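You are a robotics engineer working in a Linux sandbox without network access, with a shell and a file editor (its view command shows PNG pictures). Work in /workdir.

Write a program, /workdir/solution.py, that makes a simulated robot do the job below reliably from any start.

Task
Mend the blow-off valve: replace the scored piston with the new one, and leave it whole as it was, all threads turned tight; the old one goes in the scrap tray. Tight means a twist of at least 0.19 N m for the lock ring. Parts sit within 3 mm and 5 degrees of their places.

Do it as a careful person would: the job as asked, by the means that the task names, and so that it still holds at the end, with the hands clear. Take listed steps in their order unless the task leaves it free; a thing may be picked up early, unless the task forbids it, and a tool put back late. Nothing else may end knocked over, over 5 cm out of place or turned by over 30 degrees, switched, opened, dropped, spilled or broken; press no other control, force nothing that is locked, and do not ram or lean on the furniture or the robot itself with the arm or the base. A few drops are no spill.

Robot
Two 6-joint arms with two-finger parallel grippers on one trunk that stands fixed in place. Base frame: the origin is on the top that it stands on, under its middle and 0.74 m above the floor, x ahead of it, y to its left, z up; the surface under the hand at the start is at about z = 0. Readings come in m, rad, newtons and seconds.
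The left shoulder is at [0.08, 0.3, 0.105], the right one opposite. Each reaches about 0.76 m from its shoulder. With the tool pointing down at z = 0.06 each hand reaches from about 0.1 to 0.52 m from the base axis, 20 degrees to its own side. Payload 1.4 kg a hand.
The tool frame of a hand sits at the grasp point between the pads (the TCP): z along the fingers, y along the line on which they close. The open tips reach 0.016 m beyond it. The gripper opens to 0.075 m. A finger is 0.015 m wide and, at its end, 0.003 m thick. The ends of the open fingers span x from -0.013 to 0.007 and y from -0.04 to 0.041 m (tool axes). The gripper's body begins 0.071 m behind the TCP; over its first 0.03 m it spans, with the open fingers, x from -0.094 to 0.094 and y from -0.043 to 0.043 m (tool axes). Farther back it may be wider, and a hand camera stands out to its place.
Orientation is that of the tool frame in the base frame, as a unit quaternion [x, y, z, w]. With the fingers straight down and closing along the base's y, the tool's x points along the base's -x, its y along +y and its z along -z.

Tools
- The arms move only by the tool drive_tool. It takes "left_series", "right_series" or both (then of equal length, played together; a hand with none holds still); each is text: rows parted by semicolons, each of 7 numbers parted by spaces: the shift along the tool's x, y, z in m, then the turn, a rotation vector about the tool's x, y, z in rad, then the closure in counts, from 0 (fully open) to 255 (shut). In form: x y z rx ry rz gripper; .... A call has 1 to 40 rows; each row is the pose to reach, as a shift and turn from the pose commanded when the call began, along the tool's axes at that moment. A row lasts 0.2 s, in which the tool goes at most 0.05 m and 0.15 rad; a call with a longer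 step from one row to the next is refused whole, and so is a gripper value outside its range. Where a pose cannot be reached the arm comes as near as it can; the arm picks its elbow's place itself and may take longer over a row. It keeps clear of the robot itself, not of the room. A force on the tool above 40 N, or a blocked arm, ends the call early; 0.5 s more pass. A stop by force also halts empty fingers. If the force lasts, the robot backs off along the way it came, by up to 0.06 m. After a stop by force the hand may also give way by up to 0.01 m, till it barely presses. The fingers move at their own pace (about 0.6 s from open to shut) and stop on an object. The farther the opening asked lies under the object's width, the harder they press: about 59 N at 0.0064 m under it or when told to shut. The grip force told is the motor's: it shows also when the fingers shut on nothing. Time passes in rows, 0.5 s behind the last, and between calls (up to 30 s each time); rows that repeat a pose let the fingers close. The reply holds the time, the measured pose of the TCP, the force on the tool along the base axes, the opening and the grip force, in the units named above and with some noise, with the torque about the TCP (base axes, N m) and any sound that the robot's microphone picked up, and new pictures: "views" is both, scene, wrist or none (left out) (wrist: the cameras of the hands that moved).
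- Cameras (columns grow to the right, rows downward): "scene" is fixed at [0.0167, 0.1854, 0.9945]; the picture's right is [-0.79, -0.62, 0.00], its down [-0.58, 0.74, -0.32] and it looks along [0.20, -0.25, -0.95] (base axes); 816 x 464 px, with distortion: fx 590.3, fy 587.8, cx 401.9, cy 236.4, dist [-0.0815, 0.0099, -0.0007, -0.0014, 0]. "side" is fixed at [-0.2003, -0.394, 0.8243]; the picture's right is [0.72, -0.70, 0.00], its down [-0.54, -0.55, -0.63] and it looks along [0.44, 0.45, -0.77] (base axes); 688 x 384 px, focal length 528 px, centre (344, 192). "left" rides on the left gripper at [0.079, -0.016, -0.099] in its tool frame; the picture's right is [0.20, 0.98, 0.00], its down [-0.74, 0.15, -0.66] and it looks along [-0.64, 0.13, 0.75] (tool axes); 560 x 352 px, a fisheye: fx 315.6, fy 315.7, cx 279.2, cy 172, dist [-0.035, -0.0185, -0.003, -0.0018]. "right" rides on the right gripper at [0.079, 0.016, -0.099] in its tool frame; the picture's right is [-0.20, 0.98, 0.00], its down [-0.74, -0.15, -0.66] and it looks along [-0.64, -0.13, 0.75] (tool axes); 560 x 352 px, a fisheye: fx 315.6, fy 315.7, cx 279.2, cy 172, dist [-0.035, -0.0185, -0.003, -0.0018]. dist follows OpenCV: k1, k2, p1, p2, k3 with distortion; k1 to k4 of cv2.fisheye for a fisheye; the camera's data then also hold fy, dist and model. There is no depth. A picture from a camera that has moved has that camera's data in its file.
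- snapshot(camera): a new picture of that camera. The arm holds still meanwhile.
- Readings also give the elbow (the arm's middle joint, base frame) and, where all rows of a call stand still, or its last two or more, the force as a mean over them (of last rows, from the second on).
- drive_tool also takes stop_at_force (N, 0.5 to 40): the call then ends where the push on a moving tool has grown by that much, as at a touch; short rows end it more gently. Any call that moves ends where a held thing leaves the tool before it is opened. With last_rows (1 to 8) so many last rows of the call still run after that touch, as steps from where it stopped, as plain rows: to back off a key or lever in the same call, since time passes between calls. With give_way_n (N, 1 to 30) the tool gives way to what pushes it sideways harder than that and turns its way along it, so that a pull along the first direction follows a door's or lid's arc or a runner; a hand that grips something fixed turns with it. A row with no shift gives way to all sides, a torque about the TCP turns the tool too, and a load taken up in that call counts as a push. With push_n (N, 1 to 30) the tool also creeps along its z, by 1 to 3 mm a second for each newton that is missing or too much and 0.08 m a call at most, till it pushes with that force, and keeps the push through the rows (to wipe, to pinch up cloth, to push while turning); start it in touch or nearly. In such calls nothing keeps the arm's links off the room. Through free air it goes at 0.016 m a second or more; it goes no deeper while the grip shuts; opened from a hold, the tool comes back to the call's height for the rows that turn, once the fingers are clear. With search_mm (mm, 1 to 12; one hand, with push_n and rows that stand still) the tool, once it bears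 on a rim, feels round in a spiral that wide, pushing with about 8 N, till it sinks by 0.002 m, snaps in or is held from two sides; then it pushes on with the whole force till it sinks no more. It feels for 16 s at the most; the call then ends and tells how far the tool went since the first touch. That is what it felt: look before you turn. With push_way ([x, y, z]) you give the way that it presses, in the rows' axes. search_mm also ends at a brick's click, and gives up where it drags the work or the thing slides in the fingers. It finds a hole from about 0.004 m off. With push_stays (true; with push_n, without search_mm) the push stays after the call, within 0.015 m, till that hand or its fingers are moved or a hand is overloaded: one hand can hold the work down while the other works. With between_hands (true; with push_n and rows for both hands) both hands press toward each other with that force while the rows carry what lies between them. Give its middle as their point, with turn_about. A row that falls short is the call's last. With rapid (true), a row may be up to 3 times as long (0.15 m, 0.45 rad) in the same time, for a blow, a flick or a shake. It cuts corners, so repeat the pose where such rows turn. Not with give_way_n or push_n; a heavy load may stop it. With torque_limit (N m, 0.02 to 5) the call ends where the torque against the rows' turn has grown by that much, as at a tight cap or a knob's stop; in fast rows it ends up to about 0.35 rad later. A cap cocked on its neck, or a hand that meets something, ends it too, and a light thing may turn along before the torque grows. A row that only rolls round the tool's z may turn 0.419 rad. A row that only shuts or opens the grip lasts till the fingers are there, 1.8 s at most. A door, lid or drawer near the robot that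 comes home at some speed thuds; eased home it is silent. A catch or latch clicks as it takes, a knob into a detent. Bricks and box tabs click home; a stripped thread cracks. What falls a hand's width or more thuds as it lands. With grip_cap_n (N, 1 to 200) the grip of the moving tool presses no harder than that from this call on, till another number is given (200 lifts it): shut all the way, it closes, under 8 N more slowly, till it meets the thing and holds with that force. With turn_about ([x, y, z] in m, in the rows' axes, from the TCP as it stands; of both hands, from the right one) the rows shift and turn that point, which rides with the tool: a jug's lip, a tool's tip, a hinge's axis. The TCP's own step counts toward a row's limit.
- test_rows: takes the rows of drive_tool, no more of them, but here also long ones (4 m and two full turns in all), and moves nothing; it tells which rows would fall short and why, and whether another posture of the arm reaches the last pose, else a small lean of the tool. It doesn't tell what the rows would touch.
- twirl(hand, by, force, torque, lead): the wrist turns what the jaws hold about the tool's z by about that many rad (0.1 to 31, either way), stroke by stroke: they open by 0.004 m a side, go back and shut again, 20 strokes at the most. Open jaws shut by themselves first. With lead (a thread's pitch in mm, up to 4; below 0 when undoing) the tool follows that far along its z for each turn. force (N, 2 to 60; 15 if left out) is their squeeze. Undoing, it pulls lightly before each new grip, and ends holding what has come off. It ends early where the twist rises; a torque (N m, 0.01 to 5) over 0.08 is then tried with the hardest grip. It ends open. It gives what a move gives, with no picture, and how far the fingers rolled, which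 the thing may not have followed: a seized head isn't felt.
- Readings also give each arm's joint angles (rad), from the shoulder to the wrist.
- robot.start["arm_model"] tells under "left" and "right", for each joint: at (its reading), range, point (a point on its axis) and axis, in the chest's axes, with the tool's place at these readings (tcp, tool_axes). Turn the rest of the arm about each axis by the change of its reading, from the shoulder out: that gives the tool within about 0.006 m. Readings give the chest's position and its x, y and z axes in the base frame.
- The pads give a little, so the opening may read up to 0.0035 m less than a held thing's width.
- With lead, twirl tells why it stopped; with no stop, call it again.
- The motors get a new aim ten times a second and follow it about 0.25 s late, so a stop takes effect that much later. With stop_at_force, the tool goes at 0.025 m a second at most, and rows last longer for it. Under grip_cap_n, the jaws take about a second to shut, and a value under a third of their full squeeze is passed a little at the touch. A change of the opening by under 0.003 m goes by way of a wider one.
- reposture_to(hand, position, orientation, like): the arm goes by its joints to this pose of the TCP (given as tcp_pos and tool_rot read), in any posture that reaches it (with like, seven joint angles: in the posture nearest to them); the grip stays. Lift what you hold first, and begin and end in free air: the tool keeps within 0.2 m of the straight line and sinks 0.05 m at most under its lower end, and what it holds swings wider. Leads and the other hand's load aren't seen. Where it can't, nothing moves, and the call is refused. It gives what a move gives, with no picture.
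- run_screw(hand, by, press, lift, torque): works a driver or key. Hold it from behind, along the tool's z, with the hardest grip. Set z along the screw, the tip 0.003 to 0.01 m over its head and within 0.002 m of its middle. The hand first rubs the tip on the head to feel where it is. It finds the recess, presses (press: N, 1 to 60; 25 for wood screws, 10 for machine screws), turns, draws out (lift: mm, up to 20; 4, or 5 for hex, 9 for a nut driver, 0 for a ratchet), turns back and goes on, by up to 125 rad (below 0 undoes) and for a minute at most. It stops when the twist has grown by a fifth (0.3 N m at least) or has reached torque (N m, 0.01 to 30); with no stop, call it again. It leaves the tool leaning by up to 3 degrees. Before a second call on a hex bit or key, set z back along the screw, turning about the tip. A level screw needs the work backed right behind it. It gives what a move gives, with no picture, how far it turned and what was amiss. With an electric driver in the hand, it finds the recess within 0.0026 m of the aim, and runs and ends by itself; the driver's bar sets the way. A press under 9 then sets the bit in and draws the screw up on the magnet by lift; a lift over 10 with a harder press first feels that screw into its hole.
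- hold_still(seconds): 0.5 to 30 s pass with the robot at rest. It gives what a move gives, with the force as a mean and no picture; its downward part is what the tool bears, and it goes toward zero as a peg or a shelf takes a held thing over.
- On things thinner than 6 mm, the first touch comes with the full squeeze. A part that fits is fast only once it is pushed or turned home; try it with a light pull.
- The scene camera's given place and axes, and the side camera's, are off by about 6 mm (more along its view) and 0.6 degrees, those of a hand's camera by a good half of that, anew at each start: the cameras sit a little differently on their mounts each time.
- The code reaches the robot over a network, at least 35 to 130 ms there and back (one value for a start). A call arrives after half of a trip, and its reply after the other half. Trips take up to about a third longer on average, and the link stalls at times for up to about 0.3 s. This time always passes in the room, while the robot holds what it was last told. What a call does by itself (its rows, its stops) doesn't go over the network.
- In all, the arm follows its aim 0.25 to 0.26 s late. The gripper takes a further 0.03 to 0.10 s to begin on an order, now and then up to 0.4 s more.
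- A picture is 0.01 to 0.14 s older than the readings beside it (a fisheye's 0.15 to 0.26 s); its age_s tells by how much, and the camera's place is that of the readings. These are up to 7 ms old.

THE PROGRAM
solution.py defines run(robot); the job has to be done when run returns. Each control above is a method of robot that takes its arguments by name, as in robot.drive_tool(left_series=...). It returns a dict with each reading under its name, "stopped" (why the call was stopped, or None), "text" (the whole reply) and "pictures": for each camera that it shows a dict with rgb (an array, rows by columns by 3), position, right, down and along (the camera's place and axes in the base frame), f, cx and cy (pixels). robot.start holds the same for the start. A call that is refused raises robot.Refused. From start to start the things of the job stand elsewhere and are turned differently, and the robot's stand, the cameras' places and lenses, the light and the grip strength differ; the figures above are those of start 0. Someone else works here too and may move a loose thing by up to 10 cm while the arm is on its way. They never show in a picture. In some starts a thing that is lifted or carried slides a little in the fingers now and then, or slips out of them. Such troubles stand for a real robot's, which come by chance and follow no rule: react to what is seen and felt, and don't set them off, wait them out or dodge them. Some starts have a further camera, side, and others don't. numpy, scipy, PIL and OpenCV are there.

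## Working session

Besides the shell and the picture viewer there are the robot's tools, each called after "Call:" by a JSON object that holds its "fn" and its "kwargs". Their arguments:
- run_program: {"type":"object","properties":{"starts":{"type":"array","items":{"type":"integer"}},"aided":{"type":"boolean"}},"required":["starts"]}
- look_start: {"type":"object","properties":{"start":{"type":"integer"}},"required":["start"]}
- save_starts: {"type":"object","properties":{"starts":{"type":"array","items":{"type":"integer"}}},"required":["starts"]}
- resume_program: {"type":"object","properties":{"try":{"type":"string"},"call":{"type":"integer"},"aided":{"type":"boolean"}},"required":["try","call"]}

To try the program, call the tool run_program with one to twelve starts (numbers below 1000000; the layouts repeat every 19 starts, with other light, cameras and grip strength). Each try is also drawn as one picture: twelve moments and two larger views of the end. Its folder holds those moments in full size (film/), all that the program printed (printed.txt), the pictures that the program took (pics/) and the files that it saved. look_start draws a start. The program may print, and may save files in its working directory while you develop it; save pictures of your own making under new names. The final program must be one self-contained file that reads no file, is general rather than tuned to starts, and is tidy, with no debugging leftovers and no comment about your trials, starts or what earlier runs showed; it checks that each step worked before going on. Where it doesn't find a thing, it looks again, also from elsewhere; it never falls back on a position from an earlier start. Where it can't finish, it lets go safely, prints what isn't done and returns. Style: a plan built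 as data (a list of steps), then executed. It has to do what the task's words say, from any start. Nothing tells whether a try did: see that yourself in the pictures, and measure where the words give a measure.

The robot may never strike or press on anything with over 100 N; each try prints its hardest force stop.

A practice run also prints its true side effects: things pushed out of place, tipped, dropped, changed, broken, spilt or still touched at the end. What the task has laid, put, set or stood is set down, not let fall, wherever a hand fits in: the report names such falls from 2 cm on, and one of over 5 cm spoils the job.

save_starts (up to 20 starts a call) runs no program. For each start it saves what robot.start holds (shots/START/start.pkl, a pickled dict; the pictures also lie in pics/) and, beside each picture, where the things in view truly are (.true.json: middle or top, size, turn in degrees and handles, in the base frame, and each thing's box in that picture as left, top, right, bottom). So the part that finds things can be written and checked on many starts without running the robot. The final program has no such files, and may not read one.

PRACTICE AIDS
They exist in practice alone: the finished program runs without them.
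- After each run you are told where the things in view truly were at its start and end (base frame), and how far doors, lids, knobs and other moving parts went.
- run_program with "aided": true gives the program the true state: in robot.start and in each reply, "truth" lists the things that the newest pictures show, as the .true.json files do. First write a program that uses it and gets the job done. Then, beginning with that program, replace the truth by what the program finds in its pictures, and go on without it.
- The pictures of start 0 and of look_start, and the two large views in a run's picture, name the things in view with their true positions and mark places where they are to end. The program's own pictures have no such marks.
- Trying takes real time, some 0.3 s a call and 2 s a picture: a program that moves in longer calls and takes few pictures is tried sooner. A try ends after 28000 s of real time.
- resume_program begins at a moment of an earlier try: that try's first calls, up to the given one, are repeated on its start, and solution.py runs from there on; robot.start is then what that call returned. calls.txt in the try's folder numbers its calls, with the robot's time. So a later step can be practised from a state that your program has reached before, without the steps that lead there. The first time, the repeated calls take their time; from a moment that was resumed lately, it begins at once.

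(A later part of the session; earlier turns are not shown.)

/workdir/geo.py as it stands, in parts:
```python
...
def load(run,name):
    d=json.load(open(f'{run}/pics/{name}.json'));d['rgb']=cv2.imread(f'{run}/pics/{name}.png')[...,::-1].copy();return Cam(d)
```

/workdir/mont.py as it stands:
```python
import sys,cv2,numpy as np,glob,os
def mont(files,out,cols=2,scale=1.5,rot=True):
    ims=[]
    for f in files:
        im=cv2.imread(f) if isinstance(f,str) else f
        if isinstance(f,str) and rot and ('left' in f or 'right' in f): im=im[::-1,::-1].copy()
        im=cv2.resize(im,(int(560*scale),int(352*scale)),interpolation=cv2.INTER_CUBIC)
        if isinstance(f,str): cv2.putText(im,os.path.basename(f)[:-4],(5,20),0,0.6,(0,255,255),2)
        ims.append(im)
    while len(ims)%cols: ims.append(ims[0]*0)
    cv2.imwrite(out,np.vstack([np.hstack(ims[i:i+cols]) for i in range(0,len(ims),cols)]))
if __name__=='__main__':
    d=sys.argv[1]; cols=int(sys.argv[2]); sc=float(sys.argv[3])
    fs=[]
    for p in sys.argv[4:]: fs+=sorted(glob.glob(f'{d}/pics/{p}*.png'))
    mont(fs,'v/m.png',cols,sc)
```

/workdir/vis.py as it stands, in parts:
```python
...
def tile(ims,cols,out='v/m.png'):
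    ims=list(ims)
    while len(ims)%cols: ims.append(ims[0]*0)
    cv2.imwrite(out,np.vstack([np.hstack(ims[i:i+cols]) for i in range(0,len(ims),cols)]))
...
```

```bash
cd /workdir && grep -v '^left\|^chest\|^right_\|^right j' runs/004_start6/out.txt | cut -c1-170
```

```text
go0 t 3.0 right [ 0.2658 -0.3273  0.1208] z [-0.0073 -0.0039 -1.    ] yaw 28.7 F [-2.8, 1.8, -1.8] T [0.06, -0.05, -0.07] w 0.0751 0.1 None
[0, 0, -0.05] t 4.0 right [ 0.2683 -0.3266  0.0727] z [ 0.0005 -0.0019 -1.    ] yaw 28.8 F [5.3, -1.0, 2.1] T [0.0, 0.11, 0.07] w 0.0751 0.1 None
  hold t 5.0 right [ 0.268  -0.3275  0.0726] z [-0.0014 -0.0024 -1.    ] yaw 28.7 F [0.4, -0.9, 0.2] T [-0.02, 0.02, 0.0] w 0.0751 0.0 None
  hold t 6.1 right [ 0.268  -0.3275  0.0726] z [-0.0014 -0.0024 -1.    ] yaw 28.7 F [1.1, 0.4, 0.9] T [0.0, 0.06, -0.02] w 0.0751 0.1 None
  hold t 7.7 right [ 0.268  -0.3276  0.0726] z [-0.0014 -0.0024 -1.    ] yaw 28.7 F [1.5, 0.5, 0.7] T [0.0, 0.04, 0.02] w 0.0751 0.1 None
  hold t 10.3 right [ 0.2679 -0.3276  0.0725] z [-0.0014 -0.0024 -1.    ] yaw 28.7 F [0.4, -0.5, 1.0] T [-0.05, 0.01, 0.03] w 0.0751 0.0 None
[0.05, 0, 0] t 11.2 right [ 0.3158 -0.3257  0.0712] z [-0.0039 -0.001  -1.    ] yaw 28.7 F [-6.0, -0.8, -1.5] T [0.0, -0.06, 0.02] w 0.0751 0.0 None
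  hold t 12.3 right [ 0.3162 -0.3259  0.0711] z [-0.0014 -0.0024 -1.    ] yaw 28.7 F [-2.3, -0.6, -1.4] T [-0.04, 0.01, 0.02] w 0.0751 0.1 None
  hold t 13.4 right [ 0.3162 -0.3258  0.0712] z [-0.0014 -0.0024 -1.    ] yaw 28.7 F [-2.0, -0.7, -0.7] T [-0.03, -0.02, 0.01] w 0.0751 0.1 None
  hold t 15.0 right [ 0.3163 -0.3258  0.0712] z [-0.0014 -0.0024 -1.    ] yaw 28.7 F [-1.8, -0.2, -0.6] T [-0.05, 0.02, 0.02] w 0.0751 0.1 None
  hold t 17.5 right [ 0.3166 -0.3258  0.0711] z [-0.0014 -0.0024 -1.    ] yaw 28.7 F [-1.6, -0.6, 0.4] T [-0.03, 0.0, 0.01] w 0.0751 0.1 None
[0, -0.05, 0] t 18.5 right [ 0.3171 -0.3763  0.0709] z [ 0.0015 -0.0058 -1.    ] yaw 28.6 F [3.0, 1.0, 0.4] T [0.02, 0.0, -0.07] w 0.0751 0.0 None
  hold t 19.6 right [ 0.317  -0.3761  0.0709] z [ 0.0015 -0.0058 -1.    ] yaw 28.6 F [-0.3, 0.8, -0.1] T [-0.03, -0.01, 0.0] w 0.0751 0.0 None
  hold t 20.7 right [ 0.3171 -0.3761  0.0709] z [ 0.0015 -0.0058 -1.    ] yaw 28.6 F [-2.3, 0.9, -0.4] T [-0.05, 0.01, -0.03] w 0.0751 0.0 None
  hold t 22.2 right [ 0.3171 -0.3762  0.0709] z [ 0.0015 -0.0058 -1.    ] yaw 28.6 F [-1.4, 0.9, -0.8] T [-0.02, -0.04, -0.06] w 0.0751 0.0 None
  hold t 24.8 right [ 0.3171 -0.3762  0.0709] z [ 0.0015 -0.0058 -1.    ] yaw 28.6 F [-2.0, 0.8, 0.6] T [-0.05, -0.05, 0.01] w 0.0751 0.0 None
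[0, 0, 0.05] t 25.8 right [ 0.3171 -0.3761  0.1182] z [-0.0092 -0.0044 -0.9999] yaw 28.6 F [-1.0, 2.3, -3.8] T [-0.04, -0.1, -0.06] w 0.0751 0.0 None
  hold t 26.9 right [ 0.3174 -0.376   0.1182] z [-0.0092 -0.0044 -0.9999] yaw 28.6 F [0.5, 0.2, -2.8] T [-0.01, -0.04, -0.03] w 0.0751 0.0 None
  hold t 27.9 right [ 0.3174 -0.3761  0.1183] z [-0.0092 -0.0044 -0.9999] yaw 28.6 F [0.2, -0.3, -1.2] T [0.0, -0.03, 0.01] w 0.0751 0.1 None
  hold t 29.5 right [ 0.3174 -0.3761  0.1184] z [-0.0092 -0.0044 -0.9999] yaw 28.6 F [0.1, 0.8, -2.1] T [0.0, -0.04, 0.0] w 0.0751 0.0 None
  hold t 32.1 right [ 0.3175 -0.3761  0.1185] z [-0.0078 -0.002  -1.    ] yaw 28.6 F [-0.2, 0.1, -1.2] T [0.0, -0.04, -0.03] w 0.0751 0.1 None
[0.001, 0, 0] t 33.5 right [ 0.318  -0.3763  0.1185] z [-0.0078 -0.002  -1.    ] yaw 28.6 F [-0.4, -0.4, -1.8] T [-0.02, -0.01, -0.05] w 0.0751 0.0 None
[0.001, 0, 0] t 34.9 right [ 0.3192 -0.3768  0.1198] z [-0.0029 -0.0049 -1.    ] yaw 28.6 F [-0.6, 1.0, -0.6] T [-0.03, -0.04, -0.01] w 0.0751 0.1 None
[0.001, 0, 0] t 36.2 right [ 0.3198 -0.3769  0.1203] z [-0.001  -0.0044 -1.    ] yaw 28.6 F [-1.0, 0.3, -0.8] T [-0.01, -0.02, 0.01] w 0.0751 0.2 None
[-0.001, 0, 0] t 37.6 right [ 0.3193 -0.3773  0.1205] z [-0.001  -0.0044 -1.    ] yaw 28.6 F [-1.7, -0.2, 0.0] T [-0.02, -0.01, -0.02] w 0.0751 0.1 None
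[-0.001, 0, 0] t 39.0 right [ 0.3191 -0.3773  0.1202] z [-0.0029 -0.0049 -1.    ] yaw 28.6 F [0.8, 0.4, 0.7] T [-0.03, 0.0, -0.02] w 0.0751 0.0 None
[-0.001, 0, 0] t 40.4 right [ 0.3191 -0.3773  0.1202] z [-0.0029 -0.0049 -1.    ] yaw 28.6 F [1.5, 1.2, 0.6] T [0.0, -0.01, -0.04] w 0.0751 0.0 None
[0, 0.001, 0] t 41.8 right [ 0.3175 -0.377   0.1199] z [-0.0048 -0.0054 -1.    ] yaw 28.6 F [2.2, -0.1, 0.7] T [-0.01, 0.0, -0.01] w 0.0751 0.1 None
[0, 0.001, 0] t 43.2 right [ 0.3175 -0.3766  0.12  ] z [-0.0048 -0.0054 -1.    ] yaw 28.7 F [1.5, -0.4, 0.5] T [-0.02, -0.02, -0.01] w 0.0751 0.1 None
[0, 0.001, 0] t 44.5 right [ 0.3176 -0.3758  0.1203] z [-0.0034 -0.0029 -1.    ] yaw 28.7 F [0.6, -0.5, 0.2] T [-0.05, -0.01, 0.02] w 0.0751 0.0 None
[0, -0.001, 0] t 45.9 right [ 0.3176 -0.376   0.1202] z [-0.0034 -0.0029 -1.    ] yaw 28.6 F [1.2, -0.7, 0.4] T [-0.02, -0.02, 0.02] w 0.0751 0.0 None
[0, -0.001, 0] t 47.3 right [ 0.3169 -0.3763  0.12  ] z [-0.0034 -0.0029 -1.    ] yaw 28.6 F [2.0, 0.8, 0.9] T [0.01, -0.02, -0.01] w 0.0751 0.2 None
[0, -0.001, 0] t 48.7 right [ 0.3171 -0.377   0.12  ] z [-0.0034 -0.0029 -1.    ] yaw 28.6 F [1.0, 0.7, 0.1] T [-0.03, 0.02, -0.05] w 0.0751 0.0 None
 t 49.9 right [ 0.3178 -0.3764  0.0534] z [ 0.0034 -0.0053 -1.    ] yaw 28.8 F [1.5, -0.8, 3.1] T [0.0, 0.14, 0.01] w 0.0751 0.1 None
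touch t 54.9 right [ 0.3165 -0.3776  0.0169] z [-0.0034 -0.0029 -1.    ] yaw 28.8 F [0.2, 0.6, -0.3] T [0.02, 0.01, 0.02] w 0.0 40.5 stopped in row 22 (right hand): the f
time_s: 54.9
stopped in row 22 (right hand): the force on the tool changed by as much as was asked; the commanded pose now lies on the row's line, as far along as the tool got
zero t 56.2 right [ 0.3165 -0.3776  0.0168] z [-0.0034 -0.0029 -1.    ] yaw 28.8 F [0.3, -0.6, 0.2] T [0.01, 0.05, 0.02] w 0.0 40.2 None
up20 t 57.6 right [ 0.3156 -0.3773  0.0334] z [-0.0053 -0.0034 -1.    ] yaw 28.8 F [-0.9, 0.3, -1.1] T [0.02, -0.04, 0.0] w 0.0 40.2 None
push t 62.2 right [ 0.317  -0.3781  0.0162] z [ 0.0034 -0.0053 -1.    ] yaw 28.8 F [0.9, 0.7, 8.0] T [0.07, 0.07, 0.02] w 0.0 40.1 None
time_s: 62.2
zero t 63.6 right [ 0.317  -0.3781  0.0162] z [ 0.0034 -0.0053 -1.    ] yaw 28.8 F [1.2, 1.2, 7.6] T [0.07, 0.05, 0.03] w 0.0 40.4 None
up20 t 65.0 right [ 0.3141 -0.3766  0.0221] z [-0.016  -0.0021 -0.9999] yaw 29.0 F [0.1, -1.0, -1.0] T [-0.01, 0.03, 0.0] w 0.0 40.2 None
```

```bash
cd /workdir && mkdir -p src && cat > src/a_geom.py <<'E'
import copy

import cv2
import numpy as np
from scipy.spatial.transform import Rotation

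MM = 0.001
DEG = np.pi / 180
UP = np.array([0.0, 0.0, 1.0])
inv = np.linalg.inv
norm = np.linalg.norm


class Trouble(Exception):
    """A step did not work and cannot be made to."""


# ---------------------------------------------------------------- poses (4 x 4 matrices)

def pose(p=(0, 0, 0), R=np.eye(3)):
    T = np.eye(4)
    T[:3, :3], T[:3, 3] = R, p
    return T


def turn(vector):
    return cv2.Rodrigues(np.asarray(vector, float))[0]


def carry(T, points):
    return np.asarray(points) @ T[:3, :3].T + T[:3, 3]


def nudge(T, step):
    """T shifted by step[:3] and turned about its own origin by step[3:]."""
    return pose(T[:3, 3] + step[:3], turn(step[3:]) @ T[:3, :3])


def gap(A, B):
    """The nudge that takes B to A."""
    return np.r_[A[:3, 3] - B[:3, 3], Rotation.from_matrix(A[:3, :3] @ B[:3, :3].T).as_rotvec()]


def shifted(T, shift):
    return pose(T[:3, 3] + shift, T[:3, :3])


def at_height(T, z):
    return pose([T[0, 3], T[1, 3], z], T[:3, :3])


def heading(yaw):
    return np.array([np.cos(yaw), np.sin(yaw), 0.0])


def downward(p, yaw, lean=0.0):
    """Fingers down at p, the hand camera looking along yaw; lean swings the tips that way."""
    return pose(p, turn(yaw * UP) @ turn([0, -lean, 0]) @ np.diag([-1.0, 1.0, -1.0]))


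def yaw_of(T):
    return np.arctan2(-T[0, 1], T[1, 1])


def tilt_of(T):
    return np.arccos(np.clip(T[2, 2], -1, 1))


def wrap(angle):
    return (angle + np.pi) % (2 * np.pi) - np.pi


# ---------------------------------------------------------------- pictures

class View:
    """A picture with its camera; `hidden` marks the pixels that the fingers cover."""

    def __init__(self, data):
        axes = np.array([data["right"], data["down"], data["along"]], float).T
        self.T = pose(data["position"], Rotation.from_matrix(axes).as_matrix())
        self.focal = np.array([data["f"], data.get("fy", data["f"])], float)
        self.centre = np.array([data["cx"], data["cy"]], float)
        self.fisheye = data.get("model") == "fisheye"
        self.k = np.array(data.get("dist", [0] * 5), float)
        self.rgb = np.asarray(data["rgb"])
        self.image = cv2.GaussianBlur(self.rgb.astype(np.float32), (0, 0), 0.7)
        self.size = np.array(self.rgb.shape[1::-1])
        self.hidden = np.zeros(self.rgb.shape[:2], bool)

    @property
    def eye(self):
        return self.T[:3, 3]

    def placed(self, T):
        view = copy.copy(self)
        view.T = T
        return view

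    def _bend(self, t):
        k, s = self.k, t * t
        return 1 + s * (k[0] + s * (k[1] + s * (k[2] + s * k[3])))

    def _warp(self, m):
        k, x, y = self.k, m[..., 0], m[..., 1]
        s = np.minimum(x * x + y * y, 1.5)
        g = s * (k[0] + s * (k[1] + s * k[4]))
        return np.stack([x * g + 2 * k[2] * x * y + k[3] * (s + 2 * x * x),
                         y * g + 2 * k[3] * x * y + k[2] * (s + 2 * y * y)], -1)

    def project(self, points):
        q = (np.asarray(points, float) - self.eye) @ self.T[:3, :3]
        if self.fisheye:
            r = np.hypot(q[..., 0], q[..., 1]) + 1e-12
            t = np.minimum(np.arctan2(r, q[..., 2]), 1.4)
            m = q[..., :2] * (t * self._bend(t) / r)[..., None]
        else:
            m = q[..., :2] / q[..., 2:]
            m = m + self._warp(m)
        return m * self.focal + self.centre

    def rays(self, pixels):
        m = (np.asarray(pixels, float) - self.centre) / self.focal
        if self.fisheye:
            t = d = norm(m, axis=-1, keepdims=True) + 1e-12
            for _ in range(12):
                t = np.minimum(d / self._bend(t), 1.4)
            q = np.concatenate([m * np.sin(t) / d, np.cos(t)], -1)
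        else:
            n = m
            for _ in range(8):
                n = m - self._warp(n)
            q = np.concatenate([n, np.ones_like(n[..., :1])], -1)
        return q / norm(q, axis=-1, keepdims=True) @ self.T[:3, :3].T

    def on_level(self, pixels, z):
        rays = self.rays(pixels)
        return self.eye + rays * (z - self.eye[2]) / rays[..., 2:]

    def shows(self, points, margin=5):
        uv = np.round(self.project(points)).astype(int)
        inside = ((uv >= margin) & (uv < self.size - margin)).all(-1)
        uv = np.clip(uv, 0, self.size - 1)
        return inside & ~self.hidden[uv[..., 1], uv[..., 0]]

    def sample(self, image, pixels):
        q = np.asarray(pixels, np.float32)
        return cv2.remap(image, q[..., 0], q[..., 1], cv2.INTER_CUBIC, borderMode=cv2.BORDER_REPLICATE)


E
cat > src/b_shapes.py <<'E'
# ---------------------------------------------------------------- solids, by their visible edges

class Slab:
    """A flat box round the z axis (mm)."""

    def __init__(self, half_x, half_y, low, high, count, levels):
        self.half = np.array([half_x, half_y]) * MM
        self.low, self.high = low * MM, high * MM
        self.count, self.levels = count, np.array(levels) * MM

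    def holds(self, P):
        return ((abs(P[..., :2]) < self.half - 0.3 * MM).all(-1)
                & (P[..., 2] < self.high - 0.3 * MM) & (P[..., 2] > self.low - MM))

    def edges(self, eye):
        corners = np.array([[1, 1], [-1, 1], [-1, -1], [1, -1]]) * self.half
        for z in self.levels:
            for a, b in zip(corners, np.roll(corners, -1, 0)):
                yield line(np.r_[a, z], np.r_[b, z], self.count, 0.04)


class Turned:
    """A solid of revolution (mm). Outline rows, bottom up: radius, height, edge points on that
    circle. `bore` is the radius of a hole through it, `marks` are further visible circles."""

    def __init__(self, outline, bore=0.0, marks=(), at=(0, 0), flank=8):
        self.outline = np.array(outline, float) * [MM, MM, 1]
        self.circles = np.array([*outline, *marks], float) * [MM, MM, 1]
        self.bore, self.at, self.flank = bore * MM, np.r_[at, 0] * MM, flank

    def holds(self, P):
        P = P - self.at
        r, play = np.hypot(P[..., 0], P[..., 1]), 0.2 * MM
        heights = self.outline[:, 1] + 1e-7 * np.arange(len(self.outline))
        wall = np.minimum(*(np.interp(P[..., 2] + d, heights, self.outline[:, 0], 0, 0) for d in (play, -play)))
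        return (r < wall - play) & (r >= self.bore + play * (self.bore > 0))

    def edges(self, eye):
        eye = eye - self.at
        facing, away = np.arctan2(eye[1], eye[0]), max(np.hypot(eye[0], eye[1]), 1e-6)
        for r, z, count in self.circles:
            if count:
                a = facing + np.arange(count) * 2 * np.pi / count
                yield (np.c_[r * np.cos(a), r * np.sin(a), 0 * a + z] + self.at,
                       np.c_[-np.sin(a), np.cos(a), 0 * a])
        for (r0, z0, _), (r1, z1, _) in zip(self.outline, self.outline[1:]):
            if self.flank and z1 - z0 > 4.5 * MM:
                side = np.arccos(np.clip((r0 + (r1 - r0) * (eye[2] - z0) / (z1 - z0)) / away, -1, 1))
                for u in heading(facing + side), heading(facing - side):
                    yield line(self.at + r0 * u + z0 * UP, self.at + r1 * u + z1 * UP, self.flank, 0.12)


class Horn:
    """The valve's outlet: it only hides other edges."""

    def holds(self, P):
        return (P[..., 0] < 0) & (P[..., 0] > -53 * MM) & (np.hypot(P[..., 1], P[..., 2] - 32 * MM) < 17 * MM)

    def edges(self, eye):
        return []


def line(a, b, count, inset):
    t = np.linspace(inset, 1 - inset, count)[:, None]
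    return a + (b - a) * t, np.tile((b - a) / norm(b - a), (count, 1))


SIGHT_STEPS = np.r_[np.arange(0.8, 16, 0.8), np.arange(16, 150, 3)] * MM


def all_edges(view, shape, T):
    found = [edge for solid in shape for edge in solid.edges(carry(inv(T), view.eye))]
    return carry(T, np.vstack([e[0] for e in found])), np.vstack([e[1] for e in found]) @ T[:3, :3].T


def in_sight(view, points, bodies):
    toward = view.eye - points
    toward /= norm(toward, axis=1, keepdims=True)
    lines = points[:, None] + toward[:, None] * SIGHT_STEPS[:, None]
    free = np.ones(len(points), bool)
    for shape, T in bodies:
        local = carry(inv(T), lines)
        for solid in shape:
            free &= ~solid.holds(local).any(1)
    return free


def visible_edges(view, shape, T, others=()):
    P, D = all_edges(view, shape, T)
    keep = view.shows(P) & in_sight(view, P, [(shape, T), *others])
    return P[keep], D[keep]


# ---------------------------------------------------------------- fitting edges to a picture

def edge_normals(view, P, D):
    uv = view.project(P)
    along = view.project(P + 1e-4 * D) - uv
    along /= norm(along, axis=1, keepdims=True) + 1e-12
    return uv, np.c_[-along[:, 1], along[:, 0]]


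def edge_candidates(view, uv, normals, reach):
    """Offsets along each normal, and how clear an edge lies there (0 to 1)."""
    s = np.arange(-reach - 1, reach + 1.01, 0.5)
    across = uv[:, None] + normals[:, None] * s[:, None]
    along = np.c_[normals[:, 1], -normals[:, 0]][:, None]
    profile = sum(view.sample(view.image, across + k * along) for k in (-1, 0, 1)) / 3
    slope = norm(profile[:, 2:] - profile[:, :-2], axis=2)
    a, b, c = slope[:, :-2], slope[:, 1:-1], slope[:, 2:]
    peak = (b > a) & (b >= c)
    offsets = s[2:-2] + 0.25 * peak * (a - c) / np.minimum(a - 2 * b + c, -1e-6)
    contrast = b / (profile[:, 2:-2].mean(2) + 25)
    return offsets, peak * np.clip((contrast - 0.04) / 0.16, 0, 1)


def nearest_edges(offsets, clarity, expected, blur):
    weights = clarity * np.exp(-0.5 * ((offsets - expected[:, None]) / blur) ** 2)
    total = weights.sum(1)
    return (weights * offsets).sum(1) / (total + 1e-9), total / (total + 0.15)


def edge_jacobian(view, P, uv, normals, origin):
    g = np.stack([((view.project(P + 1e-5 * e) - uv) * normals).sum(1) / 1e-5 for e in np.eye(3)], 1)
    return np.c_[g, np.cross(P - origin, g)]


def fit_edges(view, edges_at, start, expected, spread, blurs=(4, 2.5, 1.5, 0.9, 0.7)):
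    """Refines the pose `start` of a thing that is expected at `expected`, give or take `spread`.
    Returns the pose, the share of its edges that the picture bears out, and the information."""
    T, prior = start, np.diag(np.asarray(spread, float) ** -2)
    for blur in blurs:
        P, D = edges_at(T)
        if len(P) < 12:
            return T, 0.0, np.zeros((6, 6))
        uv, normals = edge_normals(view, P, D)
        offsets, clarity = edge_candidates(view, uv, normals, np.ceil(2.5 * blur))
        J = edge_jacobian(view, P, uv, normals, T[:3, 3])
        step, pull = np.zeros(6), prior @ gap(expected, T)
        for _ in range(4):
            target, support = nearest_edges(offsets, clarity, J @ step, blur)
            weighted = J.T * support / (1.5 * blur) ** 2
            step = np.linalg.solve(weighted @ J + prior, weighted @ target + pull)
        T = nudge(T, step)
    return T, support.mean(), weighted @ J


def search_edges(view, P, D, reach, turns=(0,), zooms=(1,)):
    """The rigid motion that slides edges over the picture to where they match it best."""
    image = cv2.GaussianBlur(view.rgb.astype(np.float32), (0, 0), 1.3)
    level = 8 * (image.mean(2, keepdims=True) + 25)
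    gx, gy = cv2.Sobel(image, -1, 1, 0) / level, cv2.Sobel(image, -1, 0, 1) / level
    xx, xy, yy = (gx * gx).sum(2), (gx * gy).sum(2), (gy * gy).sum(2)
    maps, rim, blank = [], 40, 0.15
    for a in np.arange(12) * np.pi / 12:
        c, s = np.cos(a), np.sin(a)
        square = np.clip(xx * c * c + 2 * xy * c * s + yy * s * s, 0, xx + yy)
        match = np.clip((np.sqrt(square) - 1.5 * np.sqrt(xx + yy - square)) / 0.1, 0, 1)
        match[view.hidden] = blank
        maps.append(np.pad(match, reach + rim, constant_values=blank))
    middle = P.mean(0)
    ray = middle - view.eye
    best = (-1.0,)
    for angle in turns:
        R = turn(angle * ray / norm(ray))
        for zoom in zooms:
            M = pose(view.eye + ray / zoom - R @ middle, R)
            uv, normals = edge_normals(view, carry(M, P), D @ R.T)
            kinds = np.round(np.arctan2(normals[:, 1], normals[:, 0]) * 12 / np.pi).astype(int) % 12
            uv = np.clip(np.round(uv).astype(int) + rim, 0, view.size + 2 * rim - 1)
            votes = sum(maps[k][v:v + 2 * reach + 1:2, u:u + 2 * reach + 1:2] for (u, v), k in zip(uv, kinds))
            row, column = np.unravel_index(votes.argmax(), votes.shape)
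            if votes[row, column] > best[0]:
                best = votes[row, column], M, 2 * np.array([column, row]) - reach
    _, M, slide = best
    uv = view.project(middle)
    R = turn(np.cross(view.rays(uv), view.rays(uv + slide)))
    return pose(view.eye - R @ view.eye, R) @ M


def fit_shape(view, shape, expected, spread, others=(), reach=0, turns=(0,), zooms=(1,), start=None, **options):
    start = expected if start is None else start
    if reach:
        P, D = all_edges(view, shape, start)
        keep = in_sight(view, P, [(shape, start), *others])
        if keep.sum() >= 12:
            start = search_edges(view, P[keep], D[keep], reach, turns, zooms) @ start
    return fit_edges(view, lambda T: visible_edges(view, shape, T, others), start, expected, spread, **options)


E
cat > src/d_hand.py <<'E'
# ---------------------------------------------------------------- one arm with its hand

OPEN = 0.075
TIP = 0.016
# Outlines of the finger next to the camera and of the other one: x, outward from the pad, z (mm).
FINGERS = np.array([
    [[5.3, 24.8, -51.0], [5.45, 7.66, -10.2], [5.4, 2.7, 17.66], [4.84, 0, 16.74], [-11.45, 0, 11.25], [-31.67, 0, -26.58]],
    [[5.88, 24.41, -51.22], [6.17, 7.1, -10.61], [6.3, 2.2, 16.12], [5.26, 0, 16.4], [-6.63, 0, 15.95], [-33.95, 0, -20.16]],
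])


class Chain:
    """Forward and inverse kinematics from the robot's arm model."""

    def __init__(self, model, chest):
        used = norm(model["axis"], axis=1) > 0.5
        self.used = used
        self.rest = np.array(model["at"])[used]
        self.low, self.high = np.array(model["range"])[used].T
        self.points = carry(chest, np.array(model["point"])[used])
        self.axes = np.array(model["axis"])[used] @ chest[:3, :3].T
        self.axes /= norm(self.axes, axis=1, keepdims=True)
        self.tool = chest @ pose(model["tcp"], Rotation.from_matrix(np.array(model["tool_axes"]).T).as_matrix())

    def forward(self, q):
        """The tool's pose and its Jacobian."""
        T, axes, points = np.eye(4), [], []
        for angle, axis, point in zip(q - self.rest, self.axes, self.points):
            axes.append(T[:3, :3] @ axis)
            points.append(carry(T, point))
            R = turn(angle * axis)
            T = T @ pose(point - R @ point, R)
        T = T @ self.tool
        return T, np.c_[np.cross(axes, T[:3, 3] - np.array(points)), axes].T

    def inverse(self, target):
        """Joint angles for a pose, their limits ignored; None where it is out of reach."""
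        q = self.rest.copy()
        offset = target[:2, 3] - self.points[0, :2]
        bearing = np.arctan2(offset[1], offset[0])
        q[0] = bearing * self.axes[0, 2]
        q[5] = wrap(yaw_of(target) - bearing) * self.axes[5, 2]
        for _ in range(40):
            T, J = self.forward(q)
            miss = gap(target, T)
            if norm(miss) < 1e-5:
                return q
            step = np.linalg.solve(J.T @ J + 1e-5 * np.eye(6), J.T @ miss)
            q = q + step * min(1, 0.4 / abs(step).max())
        return None


class Hand:
    """Moves in true poses. What the motors read is corrected by joint offsets and a shift,
    both learnt from the camera's fixes on the valve, and by what the last fix left over."""

    OFFSET_SPREAD = np.r_[np.array([2, 0.4, 0.4, 3.5, 2.5, 2.5]) * DEG, 0.025, 0.025, 0.015]
    FIX_SPREAD = np.r_[np.array([0.7, 0.7, 0.7]) * MM, np.array([0.2, 0.2, 0.25]) * DEG]

    def __init__(self, link, name):
        self.link, self.name = link, name
        self.side = 1 if name == "left" else -1
        state = link.state
        chest = pose(state["chest position"], np.array(state["chest axes"]).T)
        self.chain = Chain(state["arm_model"][name], chest)
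        self.base = self.chain.points[0] * [1, 1, 0]
        self.mount = inv(self.read()) @ View(state["pictures"][name]).T
        self.closure = 0
        self.offsets, self.leftover = np.zeros(9), np.zeros(6)
        self.information = np.diag(self.OFFSET_SPREAD ** -2)
        self.evidence = np.zeros(9)
        self._learn(self.read(), np.array([0.012, 0.012, 0.006, 1, 1, 1]))

    # ---- readings

    def reading(self, key):
        return self.link.state[f"{self.name}_{key}"]

    @property
    def width(self):
        return self.reading("width")

    @property
    def joints(self):
        return np.array(self.reading("joint angles"))[self.chain.used]

    def read(self):
        return pose(self.reading("tcp_pos"), Rotation.from_quat(self.reading("tool_rot")).as_matrix())

    def _modelled(self):
        q = self.joints
        bend = self.chain.forward(q + self.offsets[:6])[0] @ inv(self.chain.forward(q)[0])
        return shifted(bend @ self.read(), self.offsets[6:])

    @property
    def T(self):
        """Where the tool truly is, as far as is known."""
        return nudge(self._modelled(), self.leftover)

    def _learn(self, true, spread):
        H = np.c_[self.chain.forward(self.joints + self.offsets[:6])[1], np.eye(6)[:, :3]]
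        seen = gap(true, self._modelled()) + H @ self.offsets
        self.information += H.T / spread ** 2 @ H
        self.evidence += H.T / spread ** 2 @ seen
        self.offsets = np.linalg.solve(self.information, self.evidence)

    def fix(self, true, spread=0.0):
        self._learn(true, np.hypot(self.FIX_SPREAD, spread))
        self.leftover = gap(true, self._modelled())

    def joints_for(self, target):
        q = self.chain.inverse(shifted(nudge(target, -self.leftover), -self.offsets[6:]))
        return None if q is None else q - self.offsets[:6]

    def slack(self, target):
        """How far (rad) the joints stay from their ends at a pose; below 0 it is out of reach."""
        q = self.joints_for(target)
        return -1.0 if q is None else min((q - self.chain.low).min(), (self.chain.high - q).min())

    # ---- camera

    def _finger(self, which, outline):
        sign = (1 - 2 * which) * -self.side
        outline = np.array(outline) * MM
        return outline * [1, sign, 1] + [0, sign * self.width / 2, 0]

    def find_mount(self):
        """Finds where the camera sits on the hand from the outlines of the open fingers."""
        view = self.link.picture(self.name).placed(self.mount)
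        edges = [line(a, b, count, 0.12) for which in (0, 1)
                 for points in [self._finger(which, FINGERS[which])]
                 for a, b, count in zip(points, points[1:], (14, 8, 2, 4, 20))]
        P, D = np.vstack([e[0] for e in edges]), np.vstack([e[1] for e in edges])
        start = search_edges(view, P, D, 24, zooms=(0.94, 0.97, 1, 1.03, 1.06))
        start = pose(carry(start, P.mean(0)) - P.mean(0))
        T, support, _ = fit_edges(view, lambda T: (carry(T, P), D @ T[:3, :3].T), start, np.eye(4),
                                  [0.004] * 3 + [0.2 * DEG] * 3, blurs=(5, 3, 2, 1.2, 0.7, 0.5))
        if support > 0.6:
            self.mount = inv(T) @ self.mount
        return support > 0.6

    def look(self):
        view = self.link.picture(self.name).placed(self.mount)
        covered = np.zeros(view.hidden.shape, np.uint8)
        for which, finger in enumerate(FINGERS):
            for inner in [*finger[4:], [-58, 0, -70]], [[6, 0, -70]]:
                points = self._finger(which, [[6, 28, -75], [6, 27, -56], *finger[:4], *inner, [6, 0, -85]])
                border = np.vstack([line(a, b, 5, 0)[0] for a, b in zip(points, np.roll(points, -1, 0))])
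                cv2.fillPoly(covered, [np.round(view.project(border)).astype(np.int32)], 1)
        covered[int(view.project([0.03, 0, -0.062])[1]):] = 1
        view.hidden = cv2.dilate(covered, np.ones((7, 7), np.uint8)) > 0
        return view.placed(self.T @ self.mount)

    # ---- motion

    def rows(self, poses, **options):
        """Plays poses given relative to the present command."""
        rows = [" ".join(f"{x:.5f}" for x in gap(T, np.eye(4))) + f" {self.closure}" for T in poses]
        return self.link.call("drive_tool", **{f"{self.name}_series": ";".join(rows)}, **options)

    def move(self, target, step=0.025, rest=2, **options):
        """One straight move toward a true pose."""
        here = self.read()
        q = self.joints_for(target)
        goal = self.chain.forward(q)[0] if q is not None else target @ inv(self.T) @ here
        way = gap(inv(here) @ goal, np.eye(4))
        count = int(np.clip(np.ceil(max(norm(way[:3]) / step, norm(way[3:]) / 0.12)), 1, 40 - rest))
        parts = [*np.arange(1, count + 1) / count, *[1] * rest]
        return self.rows([nudge(np.eye(4), way * t) for t in parts], **options)

    def settle(self, target, within=0.7 * MM, tries=5, **options):
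        for _ in range(tries):
            self.move(target, **options)
            miss = gap(target, self.T)
            if norm(miss[:2]) < within and abs(miss[2]) < 2 * within and norm(miss[3:]) < 12 * within:
                break

    def jaws(self, width, **options):
        self.closure = int(np.clip(round(255 * (1 - width / OPEN)), 0, 255))
        return self.rows([np.eye(4)], **options)


class Link:
    """The robot, with its newest readings."""

    def __init__(self, robot):
        self.robot, self.state = robot, dict(robot.start)

    def call(self, name, **arguments):
        reply = getattr(self.robot, name)(**arguments)
        self.state.update({key: value for key, value in reply.items() if key != "pictures"})
        return reply

    def picture(self, camera):
        return View(self.call("snapshot", camera=camera)["pictures"][camera])


E
cat > src/c_parts.py <<'E'
# ---------------------------------------------------------------- the valve and its parts (mm)

BASE = [Slab(49.6, 64.6, 1, 9.6, 36, (9.6, 1)), Slab(24.3, 40.4, 9.6, 15.7, 18, (15.7,)), Horn(),
        *(Turned([(3.75, 9.6, 0), (3.75, 11.9, 8)], at=(41 * a, 56 * b), flank=0) for a in (1, -1) for b in (1, -1)),
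        Turned([(22.3, 15.7, 30), (22.3, 52, 0)])]
WHOLE = BASE + [Turned([(28.5, 52.5, 40), (28.5, 71.2, 40)]),
                Turned([(18.5, 71, 0), (18.5, 103.6, 36), (15.1, 107.1, 30), (2.9, 107.1, 0), (2.9, 119, 0)])]


E
cat > src/dev.py <<'E'
import pickle as _pk, sys as _sys, os as _os
np.set_printoptions(precision=1,suppress=True,linewidth=200)
_out=open('out.txt','w',buffering=1)
def say(*a): print(*a,file=_out)
class Rec:
    "logs every call"
    def __init__(s,robot): s._r=robot; s.start=robot.start; s.Refused=robot.Refused; s.n=0; s.f=open('log.pkl','wb'); _pk.dump(robot.start,s.f)
    def __getattr__(s,name):
        def f(**kw):
            s.n+=1
            r=getattr(s._r,name)(**kw); _pk.dump((s.n,name,kw,{k:v for k,v in r.items() if k!='pictures'},{c:{k:v for k,v in p.items() if k!='rgb'} for c,p in r.get('pictures',{}).items()}),s.f); s.f.flush()
            if r.get('stopped'): say('   #',s.n,name,'STOP',r['stopped'])
            x=[l for l in r['text'].split('\n') if not l.startswith(('left','right','chest','time_s','taken','stopped'))]
            if x: say('   #',s.n,name,x)
            return r
        return f
def show(h,tag='',V=None):
    T=h.T;p=T[:3,3]-(0 if V is None else V[:3,3])
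    say('#%d'%h.link.robot.n,tag,'t%.0f'%h.link.state['time_s'],h.name[0],p*1000,'tilt',T[:2,2]/DEG,'yaw %.0f'%(yaw_of(T)/DEG),'F',h.reading('wrist_force'),'Tz',h.reading('ft_torque')[2],'w %.1f'%(h.width*1000),h.reading('finger_force'))
def keep(link,obj,tag=''):
    r=link.robot;link.robot=None;st=link.state;link.state={k:v for k,v in st.items() if k!='pictures'}
    class P(_pk.Pickler): pass
    import types
    _sys.modules.setdefault(__name__,types.ModuleType(__name__)).__dict__.update({k:v for k,v in globals().items() if isinstance(v,type)})
    _pk.dump((link,obj),open('state_%d.pkl'%r.n,'wb'));link.robot=r;link.state=st;say('kept',r.n,tag)
def restore(robot,run,n):
    import types
    _sys.modules.setdefault(__name__,types.ModuleType(__name__)).__dict__.update({k:v for k,v in globals().items() if isinstance(v,type)})
    link,obj=_pk.load(open(f'/workdir/runs/{run}/state_{n}.pkl','rb'));link.robot=Rec(robot);link.robot.n=n;return link,obj
def dump_view(view,link,tag):
    v=copy.copy(view);d=dict(v.__dict__);del d['image'];_os.makedirs('views',exist_ok=True);_pk.dump(d,open('views/%04d_%s.pkl'%(link.robot.n,tag),'wb'))
def vfix(h,V,shape,tag='',first=False,others=()):
    view=h.look()
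    T,q,H=fit_shape(view,shape,V,[.02]*3+[.1]*3 if first else [.003]*3+[.01]*3,others,reach=70 if first else 10,turns=(-.07,0,.07) if first else (0,),zooms=(.92,1,1.08) if first else (1,))
    true=V@inv(T)@h.T;say('fix',tag,'%.2f'%q,gap(true,h.T)*[1e3,1e3,1e3,57.3,57.3,57.3])
    if q>0.5: h.fix(true)
    view=view.placed(h.T@h.mount);dump_view(view,h.link,tag);return view
E
cat > exp.py <<'E'
def run(robot):
    L=Link(Rec(robot));T={t['name']:t for t in robot.start['truth']}
    V=pose([*T['lock ring']['centre'][:2],0]);v=V[:3,3]
    h=Hand(L,'right');o=Hand(L,'left')
    for k in (h,o):
        k.move(shifted(k.T,[-0.1,0,0.03]));m=k.mount;say(k.find_mount(),gap(k.mount,m)*1000)
    rad=np.arctan2(*(v-h.base)[1::-1])
    h.move(downward(v-0.07*heading(rad)+0.15*UP,rad));vfix(h,V,WHOLE,'a',True)
    h.settle(downward(v+0.135*UP,rad));vfix(h,V,WHOLE,'b');show(h,'',V)
    h.settle(downward(v+0.10*UP,rad));vfix(h,V,WHOLE,'c');show(h,'',V)
    h.settle(downward(v+0.068*UP,rad));vfix(h,V,WHOLE,'d');show(h,'',V)
    o.move(downward([0.22,0.25,0.12],-1.2));o.move(downward([0.2,0.2,0.10],-1.45,0.6));L.picture('left')
    keep(L,(h,o,V))
    h.jaws(0,grip_cap_n=20);show(h,'grip',V);vfix(h,V,WHOLE,'e');h.jaws(0.068,grip_cap_n=200)
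    for i in range(3):
        r=L.call('twirl',hand='right',by=-6.28,force=20,lead=-2.0);show(h,'twirl',V);vfix(h,V,BASE,'f');L.picture('left')
        say([ (t['name'],t['centre'],t['yaw'],t['tilt']) for t in L.state['truth'] if 'ring' in t['name'] or 'dome' in t['name']])
        keep(L,(h,o,V))
        if h.width<0.06: break
E
cat > mk.sh <<'E'
cat src/[a-z]_*.py src/dev.py ${1:-exp.py} > solution.py
E
sh mk.sh
```

```text
(no output)
```

Call:
{"fn": "run_program", "kwargs": {"starts": [0], "aided": true}}

```text
start 0: the program ran to its end; ended at 168 s after 28 calls; force stops 0; side effects: bv ring is still touched; bv dome is still touched; picture: runs/005_start0/film.png
truly, at the start (base frame, m): new piston middle [0.289, 0.124, 0.027], turned 101.0 degrees; valve dome middle [0.215, -0.02, 0.088], turned -90.0 degrees; lock ring middle [0.215, -0.02, 0.062], turned -90.0 degrees; scrap top [0.2, -0.21, 0.004], turned -90.0 degrees; scrap tray middle [0.2, -0.21, 0.015], turned -90.0 degrees; leaflet middle [0.487, -0.004, 0.133], turned -99.0 degrees; sealed tub middle [0.63, 0.53, 0.025], turned -104.0 degrees; aerosol can middle [0.63, -0.58, 0.098], turned -76.0 degrees
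truly, at the end (base frame, m): new piston middle [0.289, 0.124, 0.027], turned 101.0 degrees; valve dome middle [0.215, -0.021, 0.088], turned -90.0 degrees; lock ring middle [0.215, -0.02, 0.062], turned 12.0 degrees; scrap top [0.2, -0.21, 0.004], turned -90.0 degrees; scrap tray middle [0.2, -0.21, 0.015], turned -90.0 degrees; leaflet middle [0.487, -0.004, 0.133], turned -99.0 degrees
```

```bash
cd /workdir && cat runs/005_start0/out.txt
```

```text
True [ 0.7  0.7  3.1  1.1 -1.4 -0.5]
True [-1.1  4.1  3.3 -4.2 -1.6  0.5]
fix a 0.82 [-2.2  4.8 -1.   0.1 -3.3 -2. ]
fix b 0.75 [-1.2  0.9 -0.4 -0.2  0.1  0.3]
#10  t12 r [ -0.8   0.9 133.8] tilt [-0.4 -0.5] yaw 61 F [-0.4, 0.3, -0.1] Tz -0.02 w 75.0 0.0
fix c 0.73 [ 0.6 -0.8 -0.1 -0.   0.2  0.2]
#13  t15 r [  0.3  -1.2 100.1] tilt [-0.1 -0. ] yaw 61 F [0.1, -0.1, -1.4] Tz 0.04 w 75.0 0.0
fix d 0.75 [ 0.9 -0.6  0.3  0.  -0.1 -0.2]
#16  t18 r [ 1.  -0.1 67.9] tilt [0.1 0.1] yaw 61 F [0.3, -0.5, 0.4] Tz 0.0 w 75.0 0.2
kept 19 
#20 grip t26 r [ 0.8 -0.5 65.3] tilt [-0.3 -0.2] yaw 61 F [-2.9, -5.3, -0.3] Tz -0.04 w 57.1 17.5
fix e 0.72 [-1.   0.2 -0.1  0.2  0.2  0.5]
   # 23 twirl ['fingers rolled: -1.815', 'strokes: 6']
#23 twirl t100 r [-5.   1.3 57.1] tilt [-0.1 -1.2] yaw -177 F [-0.8, 0.2, -0.4] Tz 0.02 w 75.0 0.1
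fix f 0.69 [ 2.5 -2.3  1.4  0.1  0.5 -0.6]
[('valve dome', [0.215, -0.021, 0.088], -90.0, 0), ('lock ring', [0.215, -0.02, 0.062], 14.0, 0)]
kept 25 
   # 26 twirl STOP the grip shut on nothing
   # 26 twirl ['fingers rolled: -0.035', 'strokes: 2']
#26 twirl t167 r [-5.  -2.2 47.2] tilt [ 1.1 -4.8] yaw -176 F [-2.5, -0.9, 3.7] Tz -0.02 w 56.6 16.7
fix f 0.72 [-0.7  1.8  0.2 -0.9  0.7  0.2]
[('valve dome', [0.215, -0.021, 0.088], -90.0, 1), ('lock ring', [0.215, -0.02, 0.062], 12.0, 0)]
kept 28 
```

```bash
cd /workdir && ls runs/005_start0/pics/*.png | tail -9 | xargs -n1 basename | tr '\n' ' '; python3 -c "
from mont import *
fs=sorted(glob.glob('runs/005_start0/pics/*.png'))
mont(fs[-6:],'v/m.png',3,1.0)
"; cat > lg.py <<'E'
import pickle,sys
def rd(run):
    f=open(f'{run}/log.pkl','rb');st=pickle.load(f);o=[]
    while 1:
        try:o.append(pickle.load(f))
        except EOFError:break
    return st,o
if __name__=='__main__':
    st,o=rd(sys.argv[1])
    for n,name,kw,r,p in o:
        if str(n) in sys.argv[2:]: print(n,name,kw,'\n'.join(l for l in r['text'].split('\n') if not l.startswith(('chest',)) and 'elbow' not in l))
E
python3 lg.py runs/005_start0 23 26 | grep -v '^left'
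```

```text
011_right.png 015_right.png 018_right.png 022_left.png 024_right.png 029_right.png 030_left.png 033_right.png 034_left.png 23 twirl {'hand': 'right', 'by': -6.28, 'force': 20, 'lead': -2.0} time_s: 99.7
right_tcp_pos: [0.2117, -0.022, 0.055]
right_tool_rot: [0.999, 0.041, -0.027, 0.012]
right_wrist_force: [-0.8, 0.2, -0.4]
right_mean force: [0.03, 0.0, 0.05]
right_ft_torque: [0.0, 0.02, 0.02]
right_width: 0.075
right_finger_force: 0.1
right_joint angles: [1.173, 0.164, 0.0, 1.92, 1.103, 1.532, -2.053]
fingers rolled: -1.815
strokes: 6
26 twirl {'hand': 'right', 'by': -6.28, 'force': 20, 'lead': -2.0} time_s: 167.2
right_tcp_pos: [0.2093, -0.0234, 0.0435]
right_tool_rot: [0.998, 0.05, -0.015, 0.046]
right_wrist_force: [-2.5, -0.9, 3.7]
right_mean force: [-1.7, -0.8, 4.11]
right_ft_torque: [-0.14, -0.16, -0.02]
right_width: 0.0566
right_finger_force: 16.7
right_joint angles: [1.206, 0.211, 0.0, 1.916, 1.11, 1.58, -2.035]
fingers rolled: -0.035
strokes: 2
stopped: the grip shut on nothing
```

View /workdir/v/m.png

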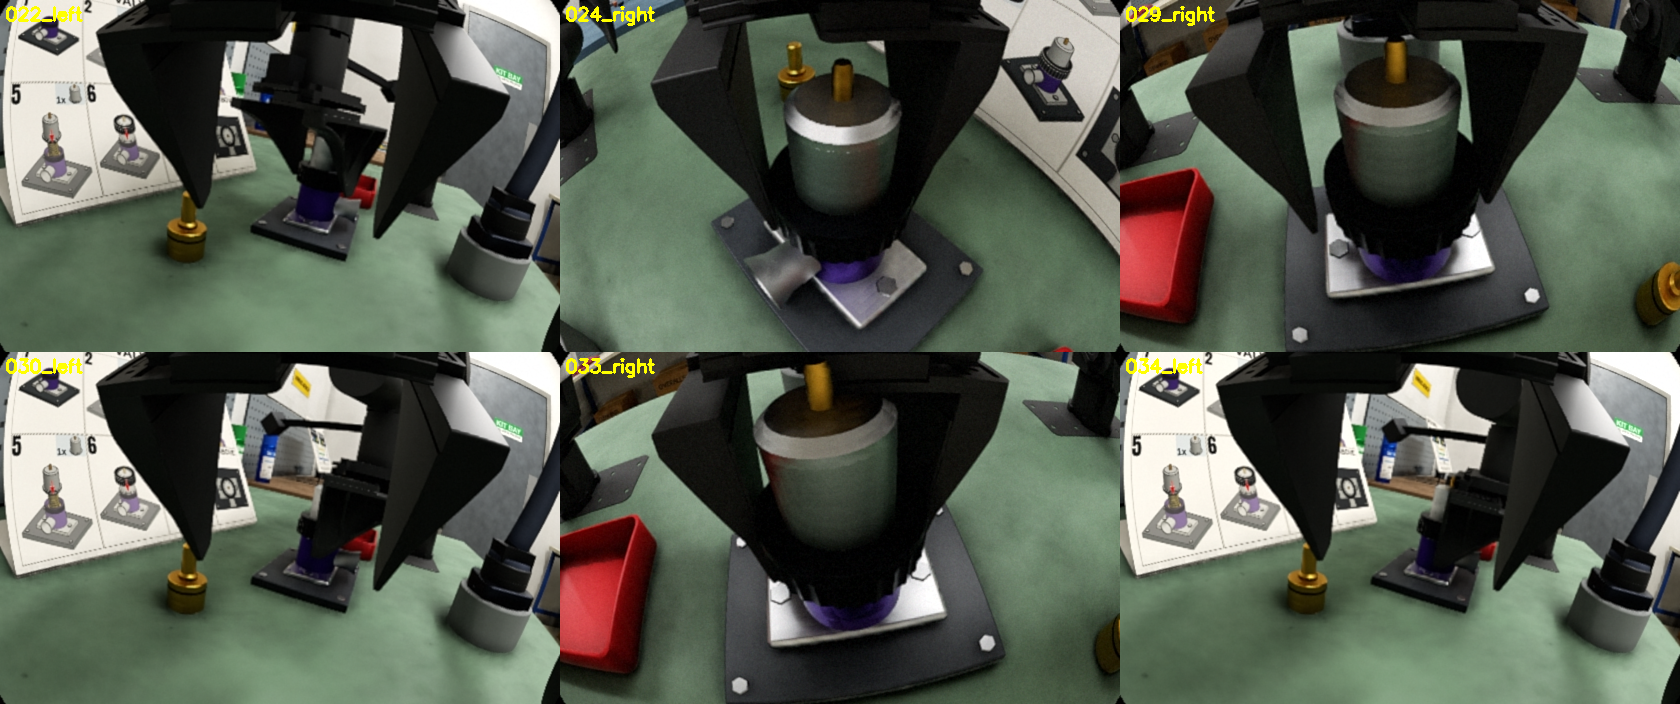

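```bash
cd /workdir && python3 - <<'E'
s=open('src/d_hand.py').read()
a=s.index('    def rows(self, poses');b=s.index('    def settle(')
s=s[:a]+'''    def rows(self, poses, **options):
        """Plays poses given relative to the present command."""
        rows = [" ".join(f"{x:.5f}" for x in gap(T, np.eye(4))) + f" {self.closure}" for T in poses]
        reply = self.link.call("drive_tool", **{f"{self.name}_series": ";".join(rows)}, **options)
        self.aim = self.read() if reply["stopped"] else self.aim @ poses[-1]
        return reply

    def _as_read(self, target):
        q = self.joints_for(target)
        return self.chain.forward(q)[0] if q is not None else target @ inv(self.T) @ self.read()

    def follow(self, targets, step=0.025, rest=2, **options):
        """Commands a line through true poses, on from the last command."""
        path = [self.aim]
        for target in targets:
            start, way = path[-1], gap(self._as_read(target), path[-1])
            count = int(max(1, np.ceil(norm(way[:3]) / step), np.ceil(norm(way[3:]) / 0.14)))
            path += [nudge(start, way * (i + 1) / count) for i in range(count)]
        path = path[1:] + path[-1:] * rest
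        while True:
            reply = self.rows([inv(self.aim) @ T for T in path[:40]], **options)
            path = path[40:]
            if reply["stopped"] or not path:
                return reply

    def move(self, *targets, **options):
        """Like follow, in free air: what the arm lags behind its command is made up for."""
        self.aim = self.read()
        return self.follow(targets, **options)

'''+s[b:]
s=s.replace("        self.closure = 0\n","        self.closure, self.aim = 0, self.read()\n")
open('src/d_hand.py','w').write(s)
E
cat >> src/dev.py <<'E'
def tr(L,*names):
    say('      truth',[(t['name'],t['centre'],t['yaw'],t['tilt']) for t in L.state.get('truth',[]) if 'centre' in t and (any(n in t['name'] for n in names) if names else not any(n in t['name'] for n in ('tray','leaf','tub','aero')))])
E
cat > exp.py <<'E'
def run(robot):
    L,(h,o,V)=restore(robot,'005_start0',19);v=V[:3,3];h.aim=h.read();o.aim=o.read()
    rad=np.arctan2(*(v-h.base)[1::-1]);z=0.067
    for i in range(7):
        h.move(*[downward(v+z*UP,a) for a in np.linspace(rad+wrap(yaw_of(h.T)-rad),rad-1.4,8)[1:]])
        h.settle(downward(v+z*UP,rad-1.4),tries=3);vfix(h,V,BASE,'f');h.settle(downward(v+z*UP,rad-1.4),tries=3);show(h,'pre',V)
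        h.jaws(0,grip_cap_n=25);show(h,'grip',V)
        h.follow([downward(v+(z+0.002*t)*UP,rad-1.4+2.8*t) for t in np.linspace(0,1,21)[1:]]);show(h,'turned',V)
        z0=h.T[2,3]
        h.follow([downward(v+(z+0.010)*UP,rad+1.4)]);show(h,'pull',V);z1=h.T[2,3]
        L.picture('left');tr(L,'ring','dome');keep(L,(h,o,V))
        if z1-z0>0.005: break
        h.follow([downward(v+(z+0.001)*UP,rad+1.4)],rest=1);h.jaws(OPEN);z+=0.001
E
sh mk.sh
```

```text
(no output)
```

Call:
{"fn": "resume_program", "kwargs": {"try": "005_start0", "call": 19, "aided": true}}

```text
start 0: the program ran to its end; ended at 161 s after 80 calls; force stops 0; side effects: none; picture: runs/006_start0/film.png
truly, at the start (base frame, m): new piston middle [0.289, 0.124, 0.027], turned 101.0 degrees; valve dome middle [0.215, -0.02, 0.088], turned -90.0 degrees; lock ring middle [0.215, -0.02, 0.062], turned -90.0 degrees; scrap top [0.2, -0.21, 0.004], turned -90.0 degrees; scrap tray middle [0.2, -0.21, 0.015], turned -90.0 degrees; leaflet middle [0.487, -0.004, 0.133], turned -99.0 degrees; sealed tub middle [0.63, 0.53, 0.025], turned -104.0 degrees; aerosol can middle [0.63, -0.58, 0.098], turned -76.0 degrees
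truly, at the end (base frame, m): new piston middle [0.289, 0.124, 0.027], turned 101.0 degrees; valve dome middle [0.215, -0.02, 0.088], turned -90.0 degrees; lock ring middle [0.215, -0.02, 0.067], turned -51.0 degrees; scrap top [0.2, -0.21, 0.004], turned -90.0 degrees; scrap tray middle [0.2, -0.21, 0.015], turned -90.0 degrees; leaflet middle [0.487, -0.004, 0.133], turned -99.0 degrees
```

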